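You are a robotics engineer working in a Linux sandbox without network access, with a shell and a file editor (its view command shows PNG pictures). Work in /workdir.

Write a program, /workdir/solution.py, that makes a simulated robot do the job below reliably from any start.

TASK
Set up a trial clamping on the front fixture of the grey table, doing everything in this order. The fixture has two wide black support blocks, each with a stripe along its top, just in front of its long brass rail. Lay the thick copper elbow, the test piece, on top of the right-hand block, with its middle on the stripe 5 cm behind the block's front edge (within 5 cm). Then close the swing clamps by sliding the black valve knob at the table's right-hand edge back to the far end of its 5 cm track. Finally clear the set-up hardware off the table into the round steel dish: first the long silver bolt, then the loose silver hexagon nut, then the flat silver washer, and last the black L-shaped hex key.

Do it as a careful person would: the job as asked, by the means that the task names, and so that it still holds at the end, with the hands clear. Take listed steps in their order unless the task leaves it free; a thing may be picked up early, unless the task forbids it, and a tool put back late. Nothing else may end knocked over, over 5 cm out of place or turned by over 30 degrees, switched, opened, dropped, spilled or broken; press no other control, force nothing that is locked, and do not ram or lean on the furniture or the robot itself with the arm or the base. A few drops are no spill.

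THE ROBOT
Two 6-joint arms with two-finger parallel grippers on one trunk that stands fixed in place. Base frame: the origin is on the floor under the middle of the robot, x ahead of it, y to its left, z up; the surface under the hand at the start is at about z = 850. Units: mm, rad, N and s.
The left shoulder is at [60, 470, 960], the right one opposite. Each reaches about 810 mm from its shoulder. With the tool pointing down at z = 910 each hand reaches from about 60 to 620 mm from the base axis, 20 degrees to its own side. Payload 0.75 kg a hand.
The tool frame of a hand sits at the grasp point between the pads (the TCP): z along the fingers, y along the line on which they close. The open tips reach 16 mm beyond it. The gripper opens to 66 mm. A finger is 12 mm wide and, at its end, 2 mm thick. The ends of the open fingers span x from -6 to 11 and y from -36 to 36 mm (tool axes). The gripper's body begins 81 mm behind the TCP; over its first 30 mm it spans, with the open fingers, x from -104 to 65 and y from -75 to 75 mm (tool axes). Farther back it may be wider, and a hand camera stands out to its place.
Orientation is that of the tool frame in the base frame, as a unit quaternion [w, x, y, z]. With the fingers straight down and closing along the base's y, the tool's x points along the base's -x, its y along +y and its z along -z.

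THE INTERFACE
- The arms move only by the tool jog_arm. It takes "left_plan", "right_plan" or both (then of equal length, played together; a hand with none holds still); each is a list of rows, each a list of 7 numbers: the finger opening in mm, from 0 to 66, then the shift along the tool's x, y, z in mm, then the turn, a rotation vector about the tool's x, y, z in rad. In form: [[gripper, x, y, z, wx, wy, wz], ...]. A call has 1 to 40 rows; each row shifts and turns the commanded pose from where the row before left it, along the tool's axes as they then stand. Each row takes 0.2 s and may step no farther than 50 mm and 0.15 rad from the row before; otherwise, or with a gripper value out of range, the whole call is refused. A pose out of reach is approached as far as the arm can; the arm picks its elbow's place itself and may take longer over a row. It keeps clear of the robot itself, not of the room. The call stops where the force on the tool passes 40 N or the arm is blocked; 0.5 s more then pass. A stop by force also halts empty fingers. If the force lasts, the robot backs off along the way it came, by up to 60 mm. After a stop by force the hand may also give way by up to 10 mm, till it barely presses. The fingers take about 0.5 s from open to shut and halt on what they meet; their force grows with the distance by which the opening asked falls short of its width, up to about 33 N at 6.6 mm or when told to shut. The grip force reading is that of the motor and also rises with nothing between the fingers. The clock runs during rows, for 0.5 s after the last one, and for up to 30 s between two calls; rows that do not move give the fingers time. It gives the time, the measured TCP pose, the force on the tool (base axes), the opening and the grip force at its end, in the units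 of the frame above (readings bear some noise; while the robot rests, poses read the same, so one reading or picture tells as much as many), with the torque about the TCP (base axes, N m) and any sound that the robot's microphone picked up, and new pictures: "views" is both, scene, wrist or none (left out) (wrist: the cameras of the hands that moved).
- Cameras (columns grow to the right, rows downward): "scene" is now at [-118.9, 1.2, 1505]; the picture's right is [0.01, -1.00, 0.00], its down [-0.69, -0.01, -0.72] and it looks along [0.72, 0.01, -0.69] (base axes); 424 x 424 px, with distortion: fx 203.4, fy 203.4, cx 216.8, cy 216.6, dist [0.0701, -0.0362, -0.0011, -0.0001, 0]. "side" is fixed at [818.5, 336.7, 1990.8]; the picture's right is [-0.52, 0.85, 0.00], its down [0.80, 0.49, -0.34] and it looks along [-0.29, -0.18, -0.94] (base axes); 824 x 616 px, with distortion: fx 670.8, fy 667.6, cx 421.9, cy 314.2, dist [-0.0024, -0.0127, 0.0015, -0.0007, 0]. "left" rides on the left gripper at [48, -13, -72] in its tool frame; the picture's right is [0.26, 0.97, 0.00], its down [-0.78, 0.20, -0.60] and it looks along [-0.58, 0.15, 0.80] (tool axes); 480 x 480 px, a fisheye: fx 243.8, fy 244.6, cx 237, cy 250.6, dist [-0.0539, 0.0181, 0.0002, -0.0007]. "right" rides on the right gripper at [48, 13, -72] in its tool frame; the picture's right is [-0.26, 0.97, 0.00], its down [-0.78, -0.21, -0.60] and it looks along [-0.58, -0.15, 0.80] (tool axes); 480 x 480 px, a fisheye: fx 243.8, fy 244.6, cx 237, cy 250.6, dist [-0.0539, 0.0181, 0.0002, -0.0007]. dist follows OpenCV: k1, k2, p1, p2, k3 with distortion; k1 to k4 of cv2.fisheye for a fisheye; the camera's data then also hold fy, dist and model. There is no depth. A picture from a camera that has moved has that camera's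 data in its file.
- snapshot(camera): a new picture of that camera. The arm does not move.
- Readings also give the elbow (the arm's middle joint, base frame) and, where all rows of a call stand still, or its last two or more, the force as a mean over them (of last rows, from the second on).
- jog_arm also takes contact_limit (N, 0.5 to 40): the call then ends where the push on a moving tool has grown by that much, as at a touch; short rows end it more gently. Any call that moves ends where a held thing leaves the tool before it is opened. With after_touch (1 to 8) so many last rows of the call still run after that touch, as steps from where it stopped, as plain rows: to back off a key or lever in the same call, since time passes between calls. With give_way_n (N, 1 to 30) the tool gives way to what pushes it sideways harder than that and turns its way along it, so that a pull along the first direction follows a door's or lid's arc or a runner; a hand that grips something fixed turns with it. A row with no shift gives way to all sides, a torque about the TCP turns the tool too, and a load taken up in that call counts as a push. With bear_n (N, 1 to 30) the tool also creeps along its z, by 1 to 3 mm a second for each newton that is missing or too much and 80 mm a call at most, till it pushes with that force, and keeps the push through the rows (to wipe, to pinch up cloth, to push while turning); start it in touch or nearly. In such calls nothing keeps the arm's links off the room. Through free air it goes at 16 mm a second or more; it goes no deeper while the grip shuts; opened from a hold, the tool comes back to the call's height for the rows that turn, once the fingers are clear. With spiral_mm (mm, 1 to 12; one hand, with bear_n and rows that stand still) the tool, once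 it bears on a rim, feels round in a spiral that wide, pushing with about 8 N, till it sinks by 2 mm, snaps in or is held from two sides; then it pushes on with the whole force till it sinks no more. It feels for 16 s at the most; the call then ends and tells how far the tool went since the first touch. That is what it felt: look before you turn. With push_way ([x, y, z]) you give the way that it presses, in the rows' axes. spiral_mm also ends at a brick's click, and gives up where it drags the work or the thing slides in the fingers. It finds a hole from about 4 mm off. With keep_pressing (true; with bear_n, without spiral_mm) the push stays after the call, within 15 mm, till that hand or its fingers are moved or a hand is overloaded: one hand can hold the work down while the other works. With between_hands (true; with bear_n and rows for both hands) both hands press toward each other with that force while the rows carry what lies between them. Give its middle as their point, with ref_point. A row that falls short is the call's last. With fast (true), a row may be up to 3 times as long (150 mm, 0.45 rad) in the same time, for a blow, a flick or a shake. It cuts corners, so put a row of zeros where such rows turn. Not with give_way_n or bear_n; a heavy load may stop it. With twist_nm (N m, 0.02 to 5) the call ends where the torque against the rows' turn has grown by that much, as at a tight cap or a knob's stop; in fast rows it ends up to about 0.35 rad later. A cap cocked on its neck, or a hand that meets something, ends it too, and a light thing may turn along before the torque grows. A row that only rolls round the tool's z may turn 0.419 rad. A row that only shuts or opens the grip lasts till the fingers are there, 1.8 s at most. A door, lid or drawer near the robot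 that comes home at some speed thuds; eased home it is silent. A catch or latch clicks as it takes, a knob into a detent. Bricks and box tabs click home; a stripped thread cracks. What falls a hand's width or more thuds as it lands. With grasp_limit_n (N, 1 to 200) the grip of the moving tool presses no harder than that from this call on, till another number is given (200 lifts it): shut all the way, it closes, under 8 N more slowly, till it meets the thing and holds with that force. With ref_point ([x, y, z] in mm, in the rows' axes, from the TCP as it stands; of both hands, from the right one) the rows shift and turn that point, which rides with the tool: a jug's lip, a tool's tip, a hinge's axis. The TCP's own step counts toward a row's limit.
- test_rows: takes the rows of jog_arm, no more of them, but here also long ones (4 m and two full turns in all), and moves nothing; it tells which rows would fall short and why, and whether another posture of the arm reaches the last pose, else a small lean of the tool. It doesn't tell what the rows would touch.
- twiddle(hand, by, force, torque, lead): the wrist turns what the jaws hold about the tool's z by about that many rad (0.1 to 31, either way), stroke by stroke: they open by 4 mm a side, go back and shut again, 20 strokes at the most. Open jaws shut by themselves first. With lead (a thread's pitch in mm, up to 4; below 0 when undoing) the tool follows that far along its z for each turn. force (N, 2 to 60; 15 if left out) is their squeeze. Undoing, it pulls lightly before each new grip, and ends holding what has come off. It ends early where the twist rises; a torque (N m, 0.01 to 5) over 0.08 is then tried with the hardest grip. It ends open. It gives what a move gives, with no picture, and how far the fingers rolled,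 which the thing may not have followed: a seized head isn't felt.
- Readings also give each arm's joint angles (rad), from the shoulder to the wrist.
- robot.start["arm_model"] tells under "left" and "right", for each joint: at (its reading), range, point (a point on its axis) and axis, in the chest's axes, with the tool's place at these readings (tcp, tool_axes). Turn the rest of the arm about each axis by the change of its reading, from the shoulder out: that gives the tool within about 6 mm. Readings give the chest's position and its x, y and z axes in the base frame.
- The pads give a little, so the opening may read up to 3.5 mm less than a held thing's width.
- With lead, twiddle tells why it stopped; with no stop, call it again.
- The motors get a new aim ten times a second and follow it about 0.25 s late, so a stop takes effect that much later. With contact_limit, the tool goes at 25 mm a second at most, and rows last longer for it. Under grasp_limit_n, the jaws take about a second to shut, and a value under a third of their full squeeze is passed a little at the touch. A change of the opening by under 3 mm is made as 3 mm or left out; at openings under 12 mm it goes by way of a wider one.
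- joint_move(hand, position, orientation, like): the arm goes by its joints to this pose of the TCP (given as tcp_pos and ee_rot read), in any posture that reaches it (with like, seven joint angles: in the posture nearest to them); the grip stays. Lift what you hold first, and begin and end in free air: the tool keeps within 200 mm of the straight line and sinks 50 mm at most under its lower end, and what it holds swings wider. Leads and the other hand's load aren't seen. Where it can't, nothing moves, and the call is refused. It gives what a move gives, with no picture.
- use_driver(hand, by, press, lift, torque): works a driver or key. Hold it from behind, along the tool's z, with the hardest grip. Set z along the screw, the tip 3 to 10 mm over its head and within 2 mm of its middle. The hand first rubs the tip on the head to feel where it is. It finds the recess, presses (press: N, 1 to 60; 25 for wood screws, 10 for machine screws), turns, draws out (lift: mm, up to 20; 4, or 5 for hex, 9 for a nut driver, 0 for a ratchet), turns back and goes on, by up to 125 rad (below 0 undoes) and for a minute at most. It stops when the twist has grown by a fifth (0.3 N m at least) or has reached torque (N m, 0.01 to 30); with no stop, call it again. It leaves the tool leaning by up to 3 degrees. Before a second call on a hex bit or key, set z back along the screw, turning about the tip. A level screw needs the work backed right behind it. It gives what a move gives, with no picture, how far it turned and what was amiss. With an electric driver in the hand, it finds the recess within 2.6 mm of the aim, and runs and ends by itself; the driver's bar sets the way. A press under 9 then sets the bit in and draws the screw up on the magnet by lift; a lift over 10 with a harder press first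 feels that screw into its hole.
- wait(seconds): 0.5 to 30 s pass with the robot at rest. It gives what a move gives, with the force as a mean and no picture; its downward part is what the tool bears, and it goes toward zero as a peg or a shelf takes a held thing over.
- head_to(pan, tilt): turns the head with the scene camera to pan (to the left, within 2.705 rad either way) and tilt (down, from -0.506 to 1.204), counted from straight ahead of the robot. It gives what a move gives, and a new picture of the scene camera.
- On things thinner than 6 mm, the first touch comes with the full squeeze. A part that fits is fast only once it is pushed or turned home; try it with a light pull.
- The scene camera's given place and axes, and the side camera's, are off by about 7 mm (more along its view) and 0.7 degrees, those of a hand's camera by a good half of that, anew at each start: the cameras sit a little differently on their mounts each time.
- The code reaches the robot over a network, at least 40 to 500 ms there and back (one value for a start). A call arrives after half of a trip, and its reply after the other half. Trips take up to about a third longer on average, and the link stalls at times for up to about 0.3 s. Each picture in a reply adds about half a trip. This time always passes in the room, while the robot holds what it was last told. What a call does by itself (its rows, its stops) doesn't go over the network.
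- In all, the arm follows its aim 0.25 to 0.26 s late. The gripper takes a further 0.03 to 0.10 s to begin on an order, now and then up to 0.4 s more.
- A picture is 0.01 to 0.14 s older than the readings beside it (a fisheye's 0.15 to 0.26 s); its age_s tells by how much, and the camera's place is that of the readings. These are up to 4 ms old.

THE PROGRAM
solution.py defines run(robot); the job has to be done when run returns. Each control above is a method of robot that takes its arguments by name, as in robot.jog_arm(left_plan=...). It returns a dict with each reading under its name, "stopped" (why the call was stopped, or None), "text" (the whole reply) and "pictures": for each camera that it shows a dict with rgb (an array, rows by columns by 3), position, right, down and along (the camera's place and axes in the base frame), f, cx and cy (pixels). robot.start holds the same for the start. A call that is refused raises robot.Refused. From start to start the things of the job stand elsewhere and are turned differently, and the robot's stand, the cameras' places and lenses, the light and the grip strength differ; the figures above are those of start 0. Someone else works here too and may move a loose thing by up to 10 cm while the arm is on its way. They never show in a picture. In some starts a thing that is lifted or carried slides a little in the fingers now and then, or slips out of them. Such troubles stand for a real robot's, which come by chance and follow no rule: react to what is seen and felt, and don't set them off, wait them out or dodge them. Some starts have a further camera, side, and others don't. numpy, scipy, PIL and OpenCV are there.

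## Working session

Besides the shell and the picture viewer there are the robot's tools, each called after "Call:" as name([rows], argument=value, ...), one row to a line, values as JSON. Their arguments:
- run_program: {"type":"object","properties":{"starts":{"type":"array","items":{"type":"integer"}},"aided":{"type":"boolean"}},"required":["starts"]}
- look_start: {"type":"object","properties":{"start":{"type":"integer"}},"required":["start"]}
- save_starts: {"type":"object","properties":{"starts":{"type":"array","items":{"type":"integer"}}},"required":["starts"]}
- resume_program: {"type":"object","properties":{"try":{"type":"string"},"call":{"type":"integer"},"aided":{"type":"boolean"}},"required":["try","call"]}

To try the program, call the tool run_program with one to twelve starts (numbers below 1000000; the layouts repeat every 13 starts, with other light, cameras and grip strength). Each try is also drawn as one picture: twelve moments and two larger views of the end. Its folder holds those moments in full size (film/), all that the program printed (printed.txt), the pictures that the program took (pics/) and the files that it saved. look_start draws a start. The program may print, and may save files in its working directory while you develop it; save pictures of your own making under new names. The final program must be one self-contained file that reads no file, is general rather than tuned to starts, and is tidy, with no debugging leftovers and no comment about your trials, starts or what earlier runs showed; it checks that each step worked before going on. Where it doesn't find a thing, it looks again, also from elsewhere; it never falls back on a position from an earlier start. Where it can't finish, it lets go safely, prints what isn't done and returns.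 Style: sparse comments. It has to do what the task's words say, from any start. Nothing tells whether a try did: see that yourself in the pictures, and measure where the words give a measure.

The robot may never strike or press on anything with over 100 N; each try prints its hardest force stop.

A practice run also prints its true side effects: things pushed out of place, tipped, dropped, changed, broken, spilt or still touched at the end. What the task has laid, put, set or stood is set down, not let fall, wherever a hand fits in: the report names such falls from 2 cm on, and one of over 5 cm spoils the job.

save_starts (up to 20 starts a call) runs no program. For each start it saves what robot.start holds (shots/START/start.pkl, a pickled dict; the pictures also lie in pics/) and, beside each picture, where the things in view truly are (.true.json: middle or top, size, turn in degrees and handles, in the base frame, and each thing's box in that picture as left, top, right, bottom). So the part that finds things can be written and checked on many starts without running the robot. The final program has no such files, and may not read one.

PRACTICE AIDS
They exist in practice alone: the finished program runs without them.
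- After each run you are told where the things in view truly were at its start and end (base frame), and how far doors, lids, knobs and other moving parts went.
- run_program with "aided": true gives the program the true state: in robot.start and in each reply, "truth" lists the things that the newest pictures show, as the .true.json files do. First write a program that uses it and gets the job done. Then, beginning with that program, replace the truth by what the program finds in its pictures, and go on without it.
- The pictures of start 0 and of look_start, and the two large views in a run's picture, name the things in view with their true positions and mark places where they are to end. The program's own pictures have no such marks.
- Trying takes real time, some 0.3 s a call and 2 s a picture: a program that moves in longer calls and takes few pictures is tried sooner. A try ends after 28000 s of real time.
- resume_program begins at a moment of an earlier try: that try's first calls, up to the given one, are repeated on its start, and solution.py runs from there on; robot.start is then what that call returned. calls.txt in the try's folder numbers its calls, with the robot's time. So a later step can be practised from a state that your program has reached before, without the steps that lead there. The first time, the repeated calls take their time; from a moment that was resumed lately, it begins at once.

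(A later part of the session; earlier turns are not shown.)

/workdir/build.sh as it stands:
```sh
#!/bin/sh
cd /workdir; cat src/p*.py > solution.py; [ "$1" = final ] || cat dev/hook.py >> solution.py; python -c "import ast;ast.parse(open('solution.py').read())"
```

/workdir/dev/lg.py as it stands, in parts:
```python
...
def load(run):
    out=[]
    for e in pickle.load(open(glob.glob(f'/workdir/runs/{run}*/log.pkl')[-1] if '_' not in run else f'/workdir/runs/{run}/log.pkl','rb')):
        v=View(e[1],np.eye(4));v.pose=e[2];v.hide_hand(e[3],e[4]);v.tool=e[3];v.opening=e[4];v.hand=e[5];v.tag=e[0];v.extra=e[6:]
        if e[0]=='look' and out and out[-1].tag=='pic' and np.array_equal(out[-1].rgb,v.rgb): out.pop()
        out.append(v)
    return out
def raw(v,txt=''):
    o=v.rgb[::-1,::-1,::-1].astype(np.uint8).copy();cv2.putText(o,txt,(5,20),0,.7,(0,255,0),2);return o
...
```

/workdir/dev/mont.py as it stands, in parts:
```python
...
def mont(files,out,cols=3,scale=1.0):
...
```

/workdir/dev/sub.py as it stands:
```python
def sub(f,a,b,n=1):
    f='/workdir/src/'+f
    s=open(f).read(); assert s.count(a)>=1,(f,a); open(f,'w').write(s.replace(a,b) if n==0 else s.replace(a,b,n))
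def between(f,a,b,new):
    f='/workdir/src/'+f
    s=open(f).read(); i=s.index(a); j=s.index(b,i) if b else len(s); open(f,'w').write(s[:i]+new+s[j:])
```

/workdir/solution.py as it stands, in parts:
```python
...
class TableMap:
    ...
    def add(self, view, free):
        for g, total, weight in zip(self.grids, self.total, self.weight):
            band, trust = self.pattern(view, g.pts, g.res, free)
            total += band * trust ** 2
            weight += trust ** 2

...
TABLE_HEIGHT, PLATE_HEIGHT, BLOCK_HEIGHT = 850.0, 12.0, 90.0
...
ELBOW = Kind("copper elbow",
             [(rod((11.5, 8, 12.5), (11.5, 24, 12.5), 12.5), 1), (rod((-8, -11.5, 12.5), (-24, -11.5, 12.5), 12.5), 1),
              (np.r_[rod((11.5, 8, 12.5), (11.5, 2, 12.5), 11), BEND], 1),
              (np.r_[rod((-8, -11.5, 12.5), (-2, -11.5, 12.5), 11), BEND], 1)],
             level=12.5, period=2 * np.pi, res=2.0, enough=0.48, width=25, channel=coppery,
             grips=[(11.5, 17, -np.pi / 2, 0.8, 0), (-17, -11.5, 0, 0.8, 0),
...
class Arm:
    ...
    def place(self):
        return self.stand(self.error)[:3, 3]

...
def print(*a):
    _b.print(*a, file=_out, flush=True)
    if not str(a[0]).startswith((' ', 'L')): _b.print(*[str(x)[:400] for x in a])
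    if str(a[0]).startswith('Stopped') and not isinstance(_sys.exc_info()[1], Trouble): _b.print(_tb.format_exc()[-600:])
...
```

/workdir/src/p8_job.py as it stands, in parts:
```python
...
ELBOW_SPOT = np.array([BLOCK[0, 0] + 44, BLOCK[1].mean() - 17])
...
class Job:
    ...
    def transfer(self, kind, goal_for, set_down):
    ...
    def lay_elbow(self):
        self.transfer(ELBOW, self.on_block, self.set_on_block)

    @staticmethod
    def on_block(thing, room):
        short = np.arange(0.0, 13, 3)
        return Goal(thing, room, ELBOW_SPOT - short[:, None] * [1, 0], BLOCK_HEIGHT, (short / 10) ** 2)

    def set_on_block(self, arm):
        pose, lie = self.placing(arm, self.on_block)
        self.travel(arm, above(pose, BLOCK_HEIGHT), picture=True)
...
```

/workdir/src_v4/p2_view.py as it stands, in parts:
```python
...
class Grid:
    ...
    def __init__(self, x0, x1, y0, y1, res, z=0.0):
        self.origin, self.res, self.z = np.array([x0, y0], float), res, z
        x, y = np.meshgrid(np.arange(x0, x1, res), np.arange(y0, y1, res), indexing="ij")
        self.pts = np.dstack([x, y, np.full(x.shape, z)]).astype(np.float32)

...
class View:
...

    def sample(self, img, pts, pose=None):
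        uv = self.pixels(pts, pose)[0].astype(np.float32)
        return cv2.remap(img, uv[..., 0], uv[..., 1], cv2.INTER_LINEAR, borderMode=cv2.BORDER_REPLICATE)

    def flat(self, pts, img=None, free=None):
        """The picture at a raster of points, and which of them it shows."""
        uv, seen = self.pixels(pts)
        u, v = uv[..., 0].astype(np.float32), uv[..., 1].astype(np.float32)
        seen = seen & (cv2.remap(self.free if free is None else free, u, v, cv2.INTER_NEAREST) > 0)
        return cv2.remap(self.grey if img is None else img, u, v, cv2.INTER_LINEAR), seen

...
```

```bash
cd /workdir && cat src/p7_plan.py; cat dev/t_drop.py; cat dev/hook.py
```

```text
# ---------------------------------------------------------------- planning

def finger_points():
    sections = [(16, -2.5, 7.6, 1.6), (10, -4.5, 9, 4), (3, -7, 10.5, 7), (-5, -9.5, 12.2, 10.2),
                (-14, -12.5, 14.2, 13.8), (-26, -17.5, 16.5, 18), (-38, -22.5, 19, 22), (-52, -29, 27, 27)]
    return np.concatenate([corners(np.linspace(a, b, 3), (0, thick), (z,)) for z, a, b, thick in sections])


CARRY_HEIGHT = DISH_HEIGHT + 13
WIDE_SPARE, NARROW_SPARE = 16.0, 8.0
FINGER_POINTS = finger_points()
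HAND_POINTS = np.r_[corners(np.linspace(-104, 65, 8), np.linspace(-75, 75, 7), (-81,)),
                    corners((-104, -20, 65), (-75, 0, 75), (-111,)), corners((30, 70), (-35, 0, 35), (-64,)),
                    corners((-60, 0, 75), (-50, 0, 50), (-150, -220))]
DISH_STEPS = [circle(DISH_RIM + 2, DISH_HEIGHT), circle(69, 26), circle(DISH_FLOOR, FLOOR_HEIGHT)]


def fingers(opening):
    return np.concatenate([on_finger(FINGER_POINTS, side, opening) for side in (-1, 1)])


def above(pose, floor):
    """The pose from which the hand goes down to this one."""
    return shifted(pose, max(CARRY_HEIGHT - floor, 34) * Z)


class Room:
    """Heights around the table, and at each height the level distance to whatever is higher."""

    RES, CORNER, SHAPE = 1.5, np.array([-330.0, -300.0]), (690, 1100)

    def __init__(self, bodies):
        self.heights = np.zeros(self.SHAPE, np.float32)
        for pts in bodies:
            cells = np.round((pts[:, :2] - self.CORNER)[:, ::-1] / self.RES * 4).astype(np.int32)
            cv2.fillConvexPoly(self.heights, cv2.convexHull(cells), float(np.round(pts[:, 2].max())), shift=2)
        self.levels = np.unique(self.heights)
        self.space = np.stack([np.zeros(self.SHAPE, np.float16)] + [
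            (self.RES * np.minimum(cv2.distanceTransform((self.heights <= z).astype(np.uint8), cv2.DIST_L2, 3), 60))
            .astype(np.float16) for z in self.levels])

    @classmethod
    def cells(cls, pts):
        ij = np.clip(np.round((pts[..., :2] - cls.CORNER) / cls.RES).astype(int), 0, np.array(cls.SHAPE) - 1)
        return ij[..., 0], ij[..., 1]

    def gap(self, pts, below, floor=-np.inf):
        """Least level distance of each set of points, taken that much lower, to anything above the floor."""
        z = np.maximum(pts[..., 2] - below, floor + 0.6)
        return self.space[(np.searchsorted(self.levels, z, "right"), *self.cells(pts))].min(-1).astype(float)

    def crowding(self, poses, near, floor):
        """Cost of a hand pose whose near points (fingers and load) work on the floor."""
        close, hand = self.gap(apply(poses, near), 2, floor), apply(poses, HAND_POINTS)
        blocked = (self.gap(hand, 5) < 5) | (self.gap(apply(poses, near), 0, floor + 21) < 1)
        return (np.interp(close, (0, 1, 3, 6, 12), (15, 5, 2, 0.5, 0)) + np.where(blocked, np.inf, 0)
                + np.interp(self.gap(hand, 14), (0, 10, 25), (2, 0.6, 0)))


def grasps(arm, thing, room):
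    """Ways to take a thing as (cost, tool pose, opening)."""
    kind = thing.kind
    grips = np.repeat(kind.grips, 11, 0)
    lean = np.tile(np.arange(-2, 9) * 0.1, len(kind.grips))
    grips, lean = grips[lean <= grips[:, 3] + 1e-6], lean[lean <= grips[:, 3] + 1e-6]
    R = rz(thing.yaw) @ pointing(grips[:, 2] * thing.flip, lean)
    middle = kind.height / 2
    depth = (middle - 5 * np.abs(np.sin(lean))) / np.cos(lean)
    at = apply(thing.pose, np.c_[grips[:, 0], grips[:, 1] * thing.flip, np.full(len(grips), middle)])
    poses = frame(at - 2.5 * R[..., 0] - (16 - depth)[:, None] * R[..., 2], R)
    openings = kind.width + np.array([WIDE_SPARE, NARROW_SPARE])
    crowding = np.array([room.crowding(poses, fingers(opening), thing.floor) for opening in openings]) + [[0], [2.5]]
    cost = (np.maximum(arm.strain(poses), arm.strain(above(poses, thing.floor))) + crowding.min(0) + grips[:, 4]
            + (lean / grips[:, 3]) ** 2 * (0.1 if kind is ELBOW else 1.5))
    return [option for option in zip(cost, poses, openings[crowding.argmin(0)]) if option[0] < np.inf]


class Goal:
    """The roomiest poses for a thing at some places of one floor, with their costs."""

    def __init__(self, thing, room, places, floor, extra=0.0):
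        n = {ELBOW: 24, KEY: 48, BOLT: 24}.get(thing.kind, 12)
        yaws = np.tile(np.arange(n) * 2 * np.pi / n, len(places))
        poses = frame(np.c_[np.repeat(places, n, 0), np.full(len(yaws), floor)], rz(yaws))
        foot = apply(poses, thing.foot)
        cost = (np.interp(room.gap(foot, 2, floor), (0, 1, 3, 6, 12), (10, 3, 1.2, 0.3, 0))
                + np.where(room.gap(foot, 0, floor + 10) < 1, 30, 0)
                + np.where(foot[..., 0].max(-1) > PAD_FRONT - 11, np.inf, 0)
                + np.repeat(np.broadcast_to(extra, len(places)), n))
        best = np.argsort(cost + 1e-3 * np.sin(np.arange(len(cost))))[:500]
        self.poses, self.costs, self.floor = poses[best], cost[best], floor


def put_down(arm, load, room, goal):
    """Best (cost, tool pose, pose of the thing) to set a load down at the goal."""
    near = np.r_[fingers(load.thing.kind.width + NARROW_SPARE), load.foot]
    out = goal.poses[0, :3, 3] - arm.place
    best = (np.inf, None, None)
    for tilt in np.arange(0, 0.71, 0.1):
        if (tilt / 0.35) ** 2 > best[0]:
            break
        tipping = about(np.cross(out, Z) / np.linalg.norm(out[:2]), tilt)
        tools = frame(goal.poses[:, :3, 3], tipping @ goal.poses[:, :3, :3]) @ np.linalg.inv(load.held)
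        tools[:, 2, 3] += goal.floor - apply(tools, near)[..., 2].min(-1)
        fall = (tools @ load.held)[:, 2, 3] - goal.floor
        total = (goal.costs + (tilt / 0.35) ** 2 + np.where(fall > 13, np.inf, (fall / 7) ** 2)
                 + np.maximum(arm.strain(tools), arm.strain(above(tools, goal.floor))))
        if arm.load is not None:
            total += 0.4 * np.abs(arm.joints(tools) - arm.q)[:, 5]
        ok = np.flatnonzero(total < best[0])
        if len(ok):
            total = total[ok] + room.crowding(tools[ok], near, goal.floor)
            i = total.argmin()
            if total[i] < best[0]:
                best = (total[i], tools[ok[i]], goal.poses[ok[i]])
    return best


def near_points(arm):
    """Points of the fingers and of what they hold, in the tool's frame."""
    return fingers(arm.opening) if arm.load is None else np.r_[fingers(arm.opening), arm.load.foot]


def route(arm, goal, room):
    """A way to the goal that stays within the joints' range and well above all loose things."""
    start, near = arm.pose, near_points(arm)
    body = np.r_[near, HAND_POINTS]
    lowest = min(apply(np.array([start, goal]), near)[..., 2].min(), CARRY_HEIGHT - 2) - 2
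    wanted = min(room.gap(apply(np.array([start, goal]), body), 8).min(), 12)
    a, b = arm.joints(np.array([start, goal]))
    n = int(max(gap(start, goal)[0] / (30 if arm.load is None else 22), np.abs(b - a).max() / 0.11)) + 1
    s = np.arange(1, n + 1)[:, None] / n
    by_joints = arm.pose_at(a + s * (b - a))
    straight = start[:3, 3] + s * (goal[:3, 3] - start[:3, 3])
    hump = np.sqrt(np.sin(np.pi * s) + 1e-12) * Z
    for lift, curve in itertools.product((0, 20, 45, 80, 130), (0, 0.5, 1)):
        middle = straight + curve * (by_joints[:, :3, 3] - straight)
        path = frame(middle + lift * hump, by_joints[:, :3, :3])
        q = arm.joints(path)
        within = (q > np.minimum(LIMIT[0] - 0.05, a)).all() and (q < np.maximum(LIMIT[1] + 0.03, a)).all()
        if (within and np.abs(np.diff(np.r_[[a], q], axis=0)).max() < 0.45
                and apply(path, body)[..., 2].min() > lowest and room.gap(apply(path, body), 8).min() >= wanted):
            return path
    return None


def viewpoints(arm, target, distance, heading, room):
    """Hand poses (cost, pose) from which the camera sees the target between the open fingers."""
    c = corners(np.arange(24) * np.pi / 12, np.arange(-1, 8) * 0.1, (0.3, 0.5))
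    R = pointing(c[:, 0], c[:, 1])
    sight = np.c_[-np.sin(c[:, 2]), np.zeros(len(c)), np.cos(c[:, 2])] * distance + [48, 0, -72]
    poses = frame(target - np.einsum("nij,nj->ni", R, sight), R)
    body = apply(poses, np.r_[fingers(66), HAND_POINTS])
    cost = (2 * arm.strain(poses) + 4 * (c[:, 1] + c[:, 2] - 0.4) ** 2 + 1.5 * (1 - np.cos(c[:, 0] - heading))
            + np.where((room.gap(body, 25) < 25) | (body[..., 2].min(-1) < DISH_HEIGHT + 20), np.inf, 0))
    return [(cost[i], poses[i]) for i in np.argsort(cost)[:8] if cost[i] < np.inf]

def _run(robot):
    job = Job(robot); job.get_bearings(); job.search(WANTED)
    limit = [230, 310, 350, 385, 405, 425][int(abs(robot.start['right_tcp_pos'][1] * 10 + robot.start['left_tcp_pos'][0] * 10)) % 6]
    f = Arm.follow; state = []
    def follow(s, path, *a, **k):
        if s.load is not None and s.load.thing.kind is ELBOW and not state and path[-1][0, 3] > 400:
            state.append(1)
            n = next((i for i, p in enumerate(path) if (p @ s.load.held)[0, 3] > limit), len(path) - 1)
            f(s, path[:n + 1]); print('Test: letting go at', (s.pose @ s.load.held)[:3, 3])
            l = s.load; s.load = None; s.set_fingers(45.); s.set_fingers(0.); s.load = l
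            path = path[n:]
        return f(s, path, *a, **k)
    Arm.follow = follow
    try:
        job.lay_elbow()
        arm = job.pick(NUT, job.between_arms)
        job.set_on_table(arm, job.between_arms); print('Test: relayed to', job.last_seen[NUT], job.things.get(NUT) and job.things[NUT].xy)
        arm = job.pick(BOLT, job.in_dish)
    except Trouble as t:
        print('Stopped', t)
    for arm in job.arms: job.leave(arm)


# ---- dev hook
import pickle as _pk, time as _tm, traceback as _tb, sys as _sys
np.set_printoptions(precision=1, suppress=True, linewidth=200)
_LOG = []
def _wrap(cls, name, after):
    f = getattr(cls, name)
    def g(self, *a, **k):
        r = f(self, *a, **k)
        after(self, r, *a, **k)
        return r
    setattr(cls, name, g)
def _al(self, r, view, m, spread): self.last = r[0]; self.tries = getattr(self, 'tries', 0) + 1
_wrap(TableMap, 'align', _al)
_look = Job.look
def _lk(self, arm, floor=0.0):
    g = arm.camera(); p0 = arm.pose; old = dict(self.things); d0 = self.dish; self.map.tries = 0
    v = _look(self, arm, floor)
    ch = {k.name[0]: (t.xy.round(1).tolist(), int(np.degrees(t.yaw)), int(100 * t.score)) for k, t in self.things.items() if old.get(k) is not t}
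    lost = [k.name for k in old if k not in self.things]
    print('L%d t%.0f %s at %s f%d m%.2f/%d dp %s da %.1f' % (len([e for e in _LOG if e[0] == 'look']), arm.reply['t'], arm.name[0], arm.pose[:3, 3].round(), floor, self.map.last, self.map.tries,
          (arm.pose - p0)[:3, 3], np.degrees(gap(p0, arm.pose)[1])), '' if v.sure else 'UNSURE', ch or '', ('LOST', lost) if lost else '', ('dish', self.dish) if self.dish is not d0 else '')
    _LOG.append(('look', v.pic, v.pose, arm.pose, arm.opening, arm.name, arm.q, arm.mount_shift, arm.load and arm.load.foot, self.dish, floor))
    return v
Job.look = _lk
_ST = []
def _jog(self, r, rows, picture=False):
    _ST.append((self.pose[:3, 3], self.reply[self.name + '_ft_force']))
    if self.reply['stopped']: print('  stop', self.name, self.pose[:3, 3], self.reply['stopped'][:75], self.reply[self.name + '_ft_force'])
    if picture and self.name in (self.reply.get('pictures') or {}): _LOG.append(('pic', self.reply['pictures'][self.name], self.camera(), self.pose, self.opening, self.name))
_wrap(Arm, 'jog', _jog)
_wrap(Arm, 'set_fingers', lambda s, r, o: o or print('  shut %.1f at' % s.opening, s.pose[:3, 3]))
_feel = Arm.feel
def _fl(s, pose, way, *a):
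    del _ST[:]; r0 = (s.pose - pose)[:3, 3] @ way
    r = _feel(s, pose, way, *a)
    print('  feel', r and round(r, 1), (s.pose - pose)[:3, 3], 'at', pose[:3, 3], 'lean %.0f' % np.degrees(np.arccos(-pose[2, 2])), '|', ' '.join('%.1f' % x for x in [r0] + [(p - pose[:3, 3]) @ way for p, f in _ST]), '| F', ' '.join('%.0f' % -(np.array(f) @ way) for p, f in _ST))
    return r
Arm.feel = _fl
_wrap(Job, 'plan', lambda s, r, th, g: print(' plan', th.kind.name, '%.1f' % r[0], r[1] and (r[1].name, float(r[3]), r[1].joints(th.pose @ np.linalg.inv(r[2].held)).round(2).tolist())))
_wrap(Job, 'placing', lambda s, r, arm, g: print(' placing', r[1][:3, 3], 'yaw %.0f' % np.degrees(np.arctan2(r[1][1, 0], r[1][0, 0]))))
_fb = find_block
def find_block(v):
    r = _fb(v); print('  block', r[0], '%.2f' % r[1]); return r
_fk = find_knob
def find_knob(v):
    r = _fk(v); print('  knob %.1f %.2f' % r); return r
_run = run
import builtins as _b
_out = open('dev.txt', 'w')
def print(*a):
    _b.print(*a, file=_out, flush=True)
    if not str(a[0]).startswith((' ', 'L')): _b.print(*[str(x)[:400] for x in a])
    if str(a[0]).startswith('Stopped') and not isinstance(_sys.exc_info()[1], Trouble): _b.print(_tb.format_exc()[-600:])
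def run(robot):
    t = _tm.process_time()
    try:
        _run(robot)
    except Exception:
        print(_tb.format_exc()[-390:]); print(' ', _tb.format_exc())
    print(' cpu %.0f' % (_tm.process_time() - t))
    _pk.dump(_LOG, open('log.pkl', 'wb'))
```

```bash
cd /workdir && for s in 0 5 7; do echo == $s; cut -c1-210 runs/019_start$s/dev.txt | tail -42; done; cat dev/lg.py dev/zo.py
```

```text
== 0
  shut 23.2 at [ 28.5 651.3  17.7]
 placing [450.  548.5  90. ] yaw 75
Test: letting go at [393.8 558.9 115. ]
  shut 0.0 at [379.3 573.4 132.7]
The copper elbow: it slipped out of the fingers. Trying again.
  block [0.  8.5 3. ] 0.78
L4 t73 l at [340. 556. 188.] f90 m0.84/0 dp [-0.6 -8.7 -3.6] da 0.8    
  block [-1.5 -2.   0.5] 0.70
L5 t75 l at [342. 566. 195.] f90 m0.84/0 dp [ 0.8  1.4 -0.3] da 0.1    
  block [ 10.   -8.5 -13.5] 0.64
L6 t79 l at [364. 639. 208.] f90 m0.84/0 dp [-4.8  8.1 12.1] da 1.5    
L7 t91 r at [ 70.  89. 168.] f0 m0.98/1 dp [-0.1 -1.6  1.3] da 0.2  {'b': ([35.6, 88.9], 308, 89)}  
L8 t95 r at [ 65. 281. 164.] f0 m0.96/1 dp [-1.8  1.6 -1.2] da 0.1    ('dish', array([109., 362.]))
L9 t107 l at [ 67. 469. 178.] f0 m0.83/1 dp [-5.8 -1.2 12.7] da 1.9  {'w': ([47.0, 485.9], 0, 97), 'h': ([131.7, 520.6], 197, 83)}  ('dish', array([109., 362.]))
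L10 t111 l at [ 68. 660. 162.] f0 m0.79/1 dp [-0.7 -0.   2.4] da 0.2  {'w': ([47.0, 486.4], 0, 95)} ('LOST', ['hex key']) 
L11 t116 l at [ 71. 850. 166.] f0 m0.78/1 dp [ 1.6 -1.4  0.8] da 0.5    
  block [11.   3.  15.5] 0.78
L12 t122 l at [374. 543. 145.] f90 m0.78/0 dp [ -9.4  -3.9 -17.7] da 2.6    
L13 t125 l at [305. 476. 144.] f12 m0.51/1 dp [8.9 5.4 5.7] da 2.0    
L14 t128 l at [305. 558. 146.] f12 m0.91/1 dp [ 1.  -1.9  2.6] da 0.7    
L15 t130 l at [325. 680. 158.] f12 m0.93/1 dp [1.1 0.5 1.6] da 0.4    
L16 t136 l at [220. 422. 110.] f0 m0.78/1 dp [10.6 13.1 -1. ] da 1.0    ('dish', array([110., 361.]))
L17 t141 l at [149. 488. 109.] f0 m0.64/1 dp [-0.1 -4.6  3.2] da 0.8  {'h': ([131.7, 520.6], 197, 91)}  ('dish', array([109., 362.]))
L18 t147 l at [ -9. 440. 106.] f0 m0.77/1 dp [-5.4  2.4 -1. ] da 0.9   ('LOST', ['washer']) ('dish', array([112., 361.]))
L19 t151 l at [ -2. 279. 108.] f0 m0.71/1 dp [-1.4 -5.4 -1. ] da 0.7    ('dish', array([107., 362.]))
L20 t170 r at [148. 233. 115.] f0 m0.87/1 dp [ 1.3 -0.7 -0.3] da 0.5  {'n': ([186.4, 235.8], 0, 94)}  ('dish', array([107., 359.]))
L21 t176 r at [165.  25. 135.] f0 m0.89/1 dp [ 0.5 -0.2  0.6] da 0.1  {'b': ([35.2, 90.0], 308, 88)}  
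L22 t179 r at [167. 198. 141.] f0 m0.90/1 dp [-0.7  0.5 -0.3] da 0.1  {'n': ([187.1, 235.5], 4, 94)}  ('dish', array([110., 360.]))
L23 t182 r at [136. 336. 119.] f0 m0.83/1 dp [-0.4  0.6 -0.5] da 0.2  {'n': ([186.8, 235.2], 0, 94), 'w': ([47.0, 486.5], 0, 95)}  ('dish', array([109., 362.]))
L24 t195 l at [176. 539. 150.] f0 m0.83/1 dp [-1.5 -5.8  1.8] da 0.5  {'h': ([131.7, 520.6], 197, 89)}  
L25 t199 l at [172. 713. 143.] f0 m0.81/1 dp [-2.  -0.8 -0.4] da 0.4    
L26 t202 l at [175. 885. 148.] f0 m0.80/1 dp [-1.4 -1.1  0.1] da 0.2  {'m': ([126.4, 926.4], 270, 65)}  
L27 t206 l at [ 167. 1049.  135.] f0 m0.65/1 dp [1.  2.6 0.5] da 0.5    
L28 t215 r at [ 38.  84. 145.] f0 m0.93/1 dp [ 0.9 -0.8  0.7] da 0.2  {'b': ([35.5, 88.8], 308, 87)}  
L29 t219 r at [ 23. 265. 134.] f0 m0.95/1 dp [-0.7  1.3 -0. ] da 0.5    
L30 t232 l at [ 39. 434. 145.] f0 m0.84/1 dp [ 1.6 10.  -2.4] da 0.7  {'w': ([47.0, 485.5], 0, 97)}  
L31 t235 l at [ 28. 606. 137.] f0 m0.81/1 dp [ 2.1 -0.8  2.3] da 0.6    
L32 t238 l at [ 26. 774. 137.] f0 m0.82/1 dp [ 0.8 -0.1  1.1] da 0.3    
L33 t241 l at [ 36. 938. 144.] f0 m0.78/1 dp [-0.8  3.2 -0.9] da 0.7  {'m': ([127.0, 924.6], 269, 62)}  
L34 t245 l at [  36. 1104.  144.] f0 m0.69/1 dp [ 1.8  1.2 -1.3] da 0.2    
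Stopped the copper elbow was not found
 cpu 39
== 5
L0 t14 r at [ 82.  88. 166.] f0 m0.82/1 dp [12.1 -1.9  2. ] da 5.6  {'n': ([97.7, 143.2], 15, 94), 'b': ([109.6, 54.8], 293, 76)}  
L1 t19 r at [ 70. 281. 166.] f0 m0.87/1 dp [ 3.7 -0.2 -2.5] da 0.4  {'w': ([124.0, 407.1], 0, 96), 'h': ([48.7, 420.4], 168, 83)}  ('dish', array([190., 265.]))
L2 t31 l at [ 74. 467. 167.] f0 m0.83/1 dp [ 4.1 -3.8  2.6] da 4.5  {'h': ([47.8, 420.3], 167, 88)}  
L3 t35 l at [ 70. 659. 160.] f0 m0.85/1 dp [ 2.2 -0.7 -0.5] da 0.2  {'m': ([126.3, 876.9], 269, 60), 'c': ([115.1, 619.0], 72, 58)}  
 plan copper elbow 1.1 ('left', 41.0, [-0.75, 0.52, 1.66, 0.66, 1.39, -2.23])
L4 t42 l at [122. 598.  72.] f0 m0.77/1 dp [ 1.3 -0.8 -0.5] da 1.0  {'c': ([112.9, 624.1], 75, 74)}  
  feel -1.2 [-0.4  0.2  1.2] at [119.7 604.2  17.1] lean 40 | -35.1 -26.1 -18.8 -12.4 -6.0 -1.9 -1.3 -1.3 -1.2 | F 6 6 4 6 4 10 12 9
  shut 23.0 at [119.9 604.3  18.2]
 placing [447.  548.5  90. ] yaw 0
Test: letting go at [447.1 547.2 127.8]
  shut 0.0 at [427.7 536.6 143.5]
The copper elbow: it slipped out of the fingers. Trying again.
  block [-1. 11.  2.] 0.69
L5 t69 l at [334. 551. 190.] f90 m0.77/0 dp [ -0.4 -10.8  -2.5] da 1.0  {'c': ([441.1, 544.5], 4, 58)}  
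 plan copper elbow inf None
 plan copper elbow inf None
Stopped no hand can take the copper elbow
 cpu 11
== 7
  shut 23.2 at [182.5 550.6  18.4]
 placing [450.  548.5  90. ] yaw 60
Test: letting go at [427.5 547.2 121.5]
  shut 0.0 at [419.7 565.7 139.9]
The copper elbow: it slipped out of the fingers. Trying again.
  block [ 6.5  4.  -6. ] 0.82
L4 t75 l at [353. 564. 204.] f90 m0.62/0 dp [-4.3 -4.3  6.4] da 0.9    
  block [ 1. -1.  5.] 0.73
L5 t77 l at [351. 545. 191.] f90 m0.62/0 dp [-0.8  0.8 -4.4] da 0.6    
  block [ 7.  -5.5 -7. ] 0.79
L6 t81 l at [357. 595. 214.] f90 m0.62/0 dp [-3.4  5.1  5.6] da 0.8    
L7 t86 l at [ 61. 161. 157.] f0 m0.92/1 dp [-0.5  3.7  6. ] da 0.9    ('dish', array([140., 237.]))
L8 t92 l at [ 82. 276. 174.] f0 m0.83/1 dp [-0.9 -4.7  4.4] da 0.5  {'w': ([98.5, 350.5], 0, 97), 'h': ([101.0, 424.8], 128, 92)}  ('dish', array([139., 237.]))
L9 t96 l at [ 73. 471. 167.] f0 m0.84/1 dp [2.1 1.7 3.3] da 0.7  {'w': ([99.0, 349.5], 0, 97), 'h': ([101.0, 424.8], 128, 79)}  
L10 t100 l at [ 68. 661. 163.] f0 m0.78/1 dp [-0.7 -0.3  0.8] da 0.1    
L11 t104 l at [ 70. 847. 168.] f0 m0.81/1 dp [-0.2 -1.5  0.1] da 0.1  {'m': ([126.4, 806.0], 269, 64)}  
  block [ 7.5  4.  11. ] 0.82
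L12 t110 l at [385. 543. 157.] f90 m0.81/0 dp [ -6.4  -4.5 -12.6] da 2.0    
L13 t112 l at [315. 472. 151.] f12 m0.72/1 dp [7.6 5.1 4.3] da 2.1    
L14 t115 l at [297. 558. 137.] f12 m0.88/1 dp [ 0.6 -1.8  2.4] da 0.7    
L15 t118 l at [322. 680. 152.] f12 m0.95/1 dp [-1.1  0.5 -0.7] da 0.3    
L16 t125 l at [248. 315.  98.] f0 m0.59/1 dp [ 9.9  9.3 -1. ] da 1.2    ('dish', array([140., 238.]))
L17 t129 l at [177. 351. 117.] f0 m0.69/1 dp [ 0.1 -4.4  2.8] da 0.6  {'w': ([98.5, 351.0], 0, 95)}  ('dish', array([139., 237.]))
L18 t134 l at [ 21. 316. 108.] f0 m0.70/1 dp [-5.1  1.2  0.1] da 0.7  {'w': ([99.5, 350.0], 0, 84), 'h': ([101.0, 424.7], 129, 60)}  ('dish', array([141., 235.]))
L19 t138 l at [ 19. 171. 116.] f0 m0.84/1 dp [-6.3 -4.  -2. ] da 0.7    ('dish', array([137., 235.]))
L20 t157 r at [176. 111. 113.] f0 m0.79/1 dp [ 3.9  1.4 -0.9] da 1.0  {'n': ([185.4, 18.4], 14, 94), 'b': ([177.4, 111.4], 182, 89)}  ('dish', array([140., 235.]))
L21 t164 r at [164.  25. 134.] f0 m0.89/1 dp [-1.8  0.9  0.4] da 0.3  {'n': ([186.1, 18.1], 14, 94)}  
L22 t168 r at [159. 189. 140.] f0 m0.85/1 dp [0.1 0.3 0.5] da 0.2  {'b': ([178.5, 111.7], 180, 89)}  ('dish', array([138., 237.]))
L23 t181 l at [166. 366. 138.] f0 m0.80/1 dp [2.5 0.8 1.8] da 0.8  {'w': ([99.0, 350.0], 0, 97), 'h': ([100.9, 424.7], 128, 93)}  ('dish', array([139., 235.]))
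L24 t184 l at [174. 545. 141.] f0 m0.84/1 dp [-3.5 -1.9 -0.8] da 0.6    
L25 t187 l at [164. 706. 140.] f0 m0.86/1 dp [-0.3  2.3  0.7] da 0.4    
L26 t191 l at [174. 885. 145.] f0 m0.76/1 dp [-1.4 -2.4 -0.2] da 0.4    
L27 t194 l at [ 163. 1044.  139.] f0 m0.74/1 dp [-2.1  0.4  0. ] da 0.2    
L28 t202 l at [  8. 115. 122.] f0 m0.83/1 dp [-0.2  1.  -4.6] da 0.6    
L29 t205 l at [ 40. 255. 145.] f0 m0.89/1 dp [3.9 0.3 1.8] da 0.8  {'w': ([99.0, 350.0], 0, 97)}  ('dish', array([140., 236.]))
L30 t208 l at [ 37. 426. 147.] f0 m0.82/1 dp [0.9 2.5 1.9] da 0.2  {'w': ([99.0, 350.0], 0, 96), 'h': ([100.1, 423.9], 126, 84)}  
L31 t212 l at [ 37. 596. 147.] f0 m0.82/1 dp [2.5 0.8 1.1] da 0.2    
L32 t215 l at [ 38. 764. 148.] f0 m0.81/1 dp [ 1.5 -0.5  0.5] da 0.3  {'m': ([127.8, 806.6], 270, 63)}  
L33 t218 l at [ 37. 935. 144.] f0 m0.85/1 dp [ 1.8  0.  -0. ] da 0.2    
L34 t222 l at [  27. 1114.  135.] f0 m0.78/1 dp [ 3.4 -0.5  0.3] da 0.4    
Stopped the copper elbow was not found
 cpu 37
exec(open('/workdir/dev/common.py').read())
def load(run):
    out=[]
    for e in pickle.load(open(glob.glob(f'/workdir/runs/{run}*/log.pkl')[-1] if '_' not in run else f'/workdir/runs/{run}/log.pkl','rb')):
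        v=View(e[1],np.eye(4));v.pose=e[2];v.hide_hand(e[3],e[4]);v.tool=e[3];v.opening=e[4];v.hand=e[5];v.tag=e[0];v.extra=e[6:]
        if e[0]=='look' and out and out[-1].tag=='pic' and np.array_equal(out[-1].rgb,v.rgb): out.pop()
        out.append(v)
    return out
def raw(v,txt=''):
    o=v.rgb[::-1,::-1,::-1].astype(np.uint8).copy();cv2.putText(o,txt,(5,20),0,.7,(0,255,0),2);return o
if __name__=='__main__':
    V=load(sys.argv[1]);print([(i,v.tag[0],v.tool[:3,3].round().astype(int).tolist()) for i,v in enumerate(V)])
    if len(sys.argv)>2: mont([raw(V[int(k)],k) for k in sys.argv[2:]],'/workdir/v/a.png',4,.85)
# zoom: python dev/zo.py RUN x y z reach L...
exec(open('/workdir/dev/lg.py').read().split("if __name__")[0])
V=[v for v in load(sys.argv[1]) if v.tag=='look']
x,y,z,r=map(float,sys.argv[2:6]);ims=[]
for i in sys.argv[6:]:
    v=V[int(i)];o=show(v,Grid.around((x,y),r,r/150,z),.8);cv2.putText(o,i,(5,20),0,.7,(0,255,0),2);ims.append(o)
mont(ims,'/workdir/v/a.png',4,1)
```

```bash
cd /workdir && python - <<'E'
exec(open('/workdir/dev/lg.py').read().split("if __name__")[0])
ims=[]
for run,idx in (('019_start0',(4,5,14,15)),('019_start7',(4,13,14,16))):
    V=[v for v in load(run) if v.tag=='look']
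    ims+=[raw(V[i],run[-1]+':%d'%i) for i in idx]
mont(ims,'/workdir/v/a.png',4,.85)
E
```

```text
(no output)
```

View /workdir/v/a.png

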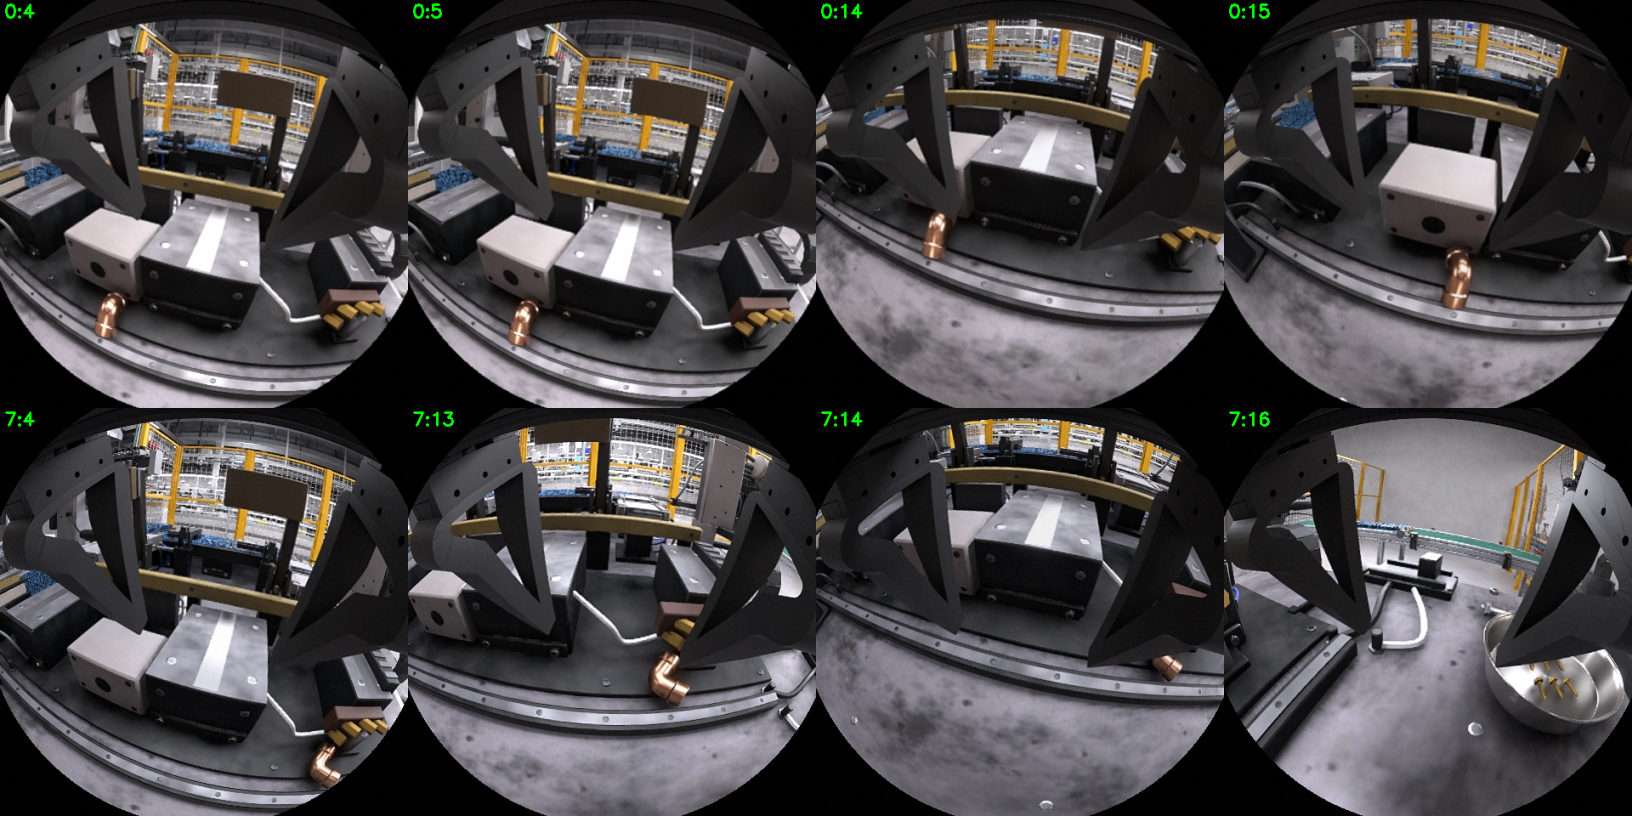

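```bash
cd /workdir && cat dev/sub.py && python - <<'E'
exec(open('/workdir/dev/sub.py').read())
sub('src/p8_job.py','''        self.transfer(ELBOW, self.on_block, self.set_on_block)
''','''        try:
            self.transfer(ELBOW, self.on_block, self.set_on_block)
        except Trouble:
            laid = self.things.get(ELBOW)
            if laid is None or laid.floor != BLOCK_HEIGHT or np.linalg.norm(laid.xy - ELBOW_SPOT) > 25:
                raise
            print("The copper elbow cannot be taken again, but it lies in its place.")
            self.done.add(ELBOW)
''')
E
./build.sh final && awk 'length>120{print FILENAME": "FNR": "length}' solution.py; python - <<'E'
import ast,re
src=open('/workdir/solution.py').read()
t=ast.parse(src)
names=set()
for n in ast.walk(t):
    if isinstance(n,(ast.FunctionDef,ast.ClassDef)): names.add(n.name)
    if isinstance(n,ast.Name) and isinstance(n.ctx,ast.Store): names.add(n.id)
    if isinstance(n,ast.Attribute) and isinstance(n.ctx,ast.Store): names.add(n.attr)
    if isinstance(n,ast.arg): names.add(n.arg)
for n in sorted(names):
    c=len(re.findall(r'\b'+re.escape(n)+r'\b',src))
    if c<2: print('once',n)
# per-function unused locals/args
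for f in ast.walk(t):
    if isinstance(f,ast.FunctionDef):
        st={n.id for n in ast.walk(f) if isinstance(n,ast.Name) and isinstance(n.ctx,ast.Store)}|{a.arg for a in f.args.args}
        ld={n.id for n in ast.walk(f) if isinstance(n,ast.Name) and isinstance(n.ctx,ast.Load)}
        u=st-ld-{'_'}
        if u: print(f.name,u)
at_st={n.attr for n in ast.walk(t) if isinstance(n,ast.Attribute) and isinstance(n.ctx,ast.Store)}
at_ld={n.attr for n in ast.walk(t) if isinstance(n,ast.Attribute) and isinstance(n.ctx,ast.Load)}
print('attrs never read',at_st-at_ld)
E
grep -n -i "start\b\|trial\|run \|earlier" solution.py | grep -n '#\|"""'
```

```text
def sub(f,a,b,n=1):
    f='/workdir/src/'+f
    s=open(f).read(); assert s.count(a)>=1,(f,a); open(f,'w').write(s.replace(a,b) if n==0 else s.replace(a,b,n))
def between(f,a,b,new):
    f='/workdir/src/'+f
    s=open(f).read(); i=s.index(a); j=s.index(b,i) if b else len(s); open(f,'w').write(s[:i]+new+s[j:])
once sample
add {'weight', 'total'}
attrs never read {'origin'}
1:1:"""Trial clamping: lay the elbow on the block, close the clamps, clear the hardware into the dish.
2:126:    """A level raster; rows run along x and columns along y."""
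11:593:    """The best fit close to an earlier sighting."""Traceback (most recent call last):
  File "<stdin>", line 2, in <module>
  File "<string>", line 3, in sub
FileNotFoundError: [Errno 2] No such file or directory: '/workdir/src/src/p8_job.py'
```

```bash
cd /workdir && grep -n "\.sample(\|\.origin" dev/*.py src/*.py | head; python - <<'E'
exec(open('/workdir/dev/sub.py').read())
sub('p8_job.py','''        self.transfer(ELBOW, self.on_block, self.set_on_block)
''','''        try:
            self.transfer(ELBOW, self.on_block, self.set_on_block)
        except Trouble:
            laid = self.things.get(ELBOW)
            if laid is None or laid.floor != BLOCK_HEIGHT or np.linalg.norm(laid.xy - ELBOW_SPOT) > 25:
                raise
            print("The copper elbow cannot be taken again, but it lies in its place.")
            self.done.add(ELBOW)
''')
between('p2_view.py','    def sample(','    def flat(','')
sub('p2_view.py','self.origin, self.res, self.z = np.array([x0, y0], float), res, z','self.res, self.z = res, z')
E
grep -n "def pixels" -A3 src/p2_view.py; grep -n "pixels(" src/*.py; cat dev/summ.py
```

```text
src/p2_view.py:23:        self.origin, self.res, self.z = np.array([x0, y0], float), res, z
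48:    def pixels(self, pts, pose=None):
49-        pose = self.pose if pose is None else pose
50-        x, y, z = np.moveaxis((pts - pose[:3, 3]) @ pose[:3, :3], -1, 0)
51-        pic, k = self.pic, self.pic["dist"]
src/p2_view.py:48:    def pixels(self, pts, pose=None):
src/p2_view.py:69:        uv, seen = self.pixels(pts)
src/p2_view.py:77:        uv, seen = self.pixels((s * pts + (1 - s) * pts[:, None]).reshape(-1, 3))
src/p4_table.py:110:            seen_at.append(view.pixels(guess + np.tensordot(w, patch, 2) / w.sum())[0])
src/p4_table.py:121:        off = (view.pixels(heads, moved(p))[0] - seen_at).ravel() / 0.25
src/p4_table.py:128:    return int((np.linalg.norm(view.pixels(heads)[0] - seen_at, axis=1) < 0.8).sum())
# compact per-start summary of a run's dev logs
import sys,glob,re
for f in sorted(glob.glob(f'/workdir/runs/{sys.argv[1]}_*/dev.txt')):
    t=open(f).read()
    fe=re.findall(r'  feel (\S+)',t)
    print(f.split('/')[-2],'looks',len(re.findall(r'^L\d',t,re.M)),'feel',' '.join(fe),'UNSURE' if 'UNSURE' in t else '',re.findall(r"LOST', (\[.*?\])",t))
```

```bash
cd /workdir && ./build.sh final && python -c "import solution" && wc solution.py && tail -25 solution.py
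```

```text
 1578  9569 75006 solution.py
            self.last_seen[thing.kind] = np.r_[lie[:2, 3] + self.dish, 0]
            raise Mishap("the dish is no longer under it")
        self.contents += thing.parts(lie)


def run(robot):
    job = Job(robot)
    steps = [("lay the copper elbow on the block", job.lay_elbow), ("close the swing clamps", job.close_clamps)]
    steps += [("put the %s into the dish" % kind.name, lambda kind=kind: job.clear(kind))
              for kind in (BOLT, NUT, WASHER, KEY)]
    try:
        job.get_bearings()
        job.search(WANTED)
        while steps:
            steps[0][1]()
            steps.pop(0)
    except Exception as trouble:
        print("Stopped: %s. Not done: %s." % (trouble, "; ".join(name for name, _ in steps)))
    for arm in sorted(job.arms, key=lambda arm: arm.load is None):
        for _ in range(3):
            try:
                job.leave(arm)
                break
            except (Trouble, robot.Refused) as trouble:
                print("The %s hand is not clear yet: %s." % (arm.name, trouble))
```

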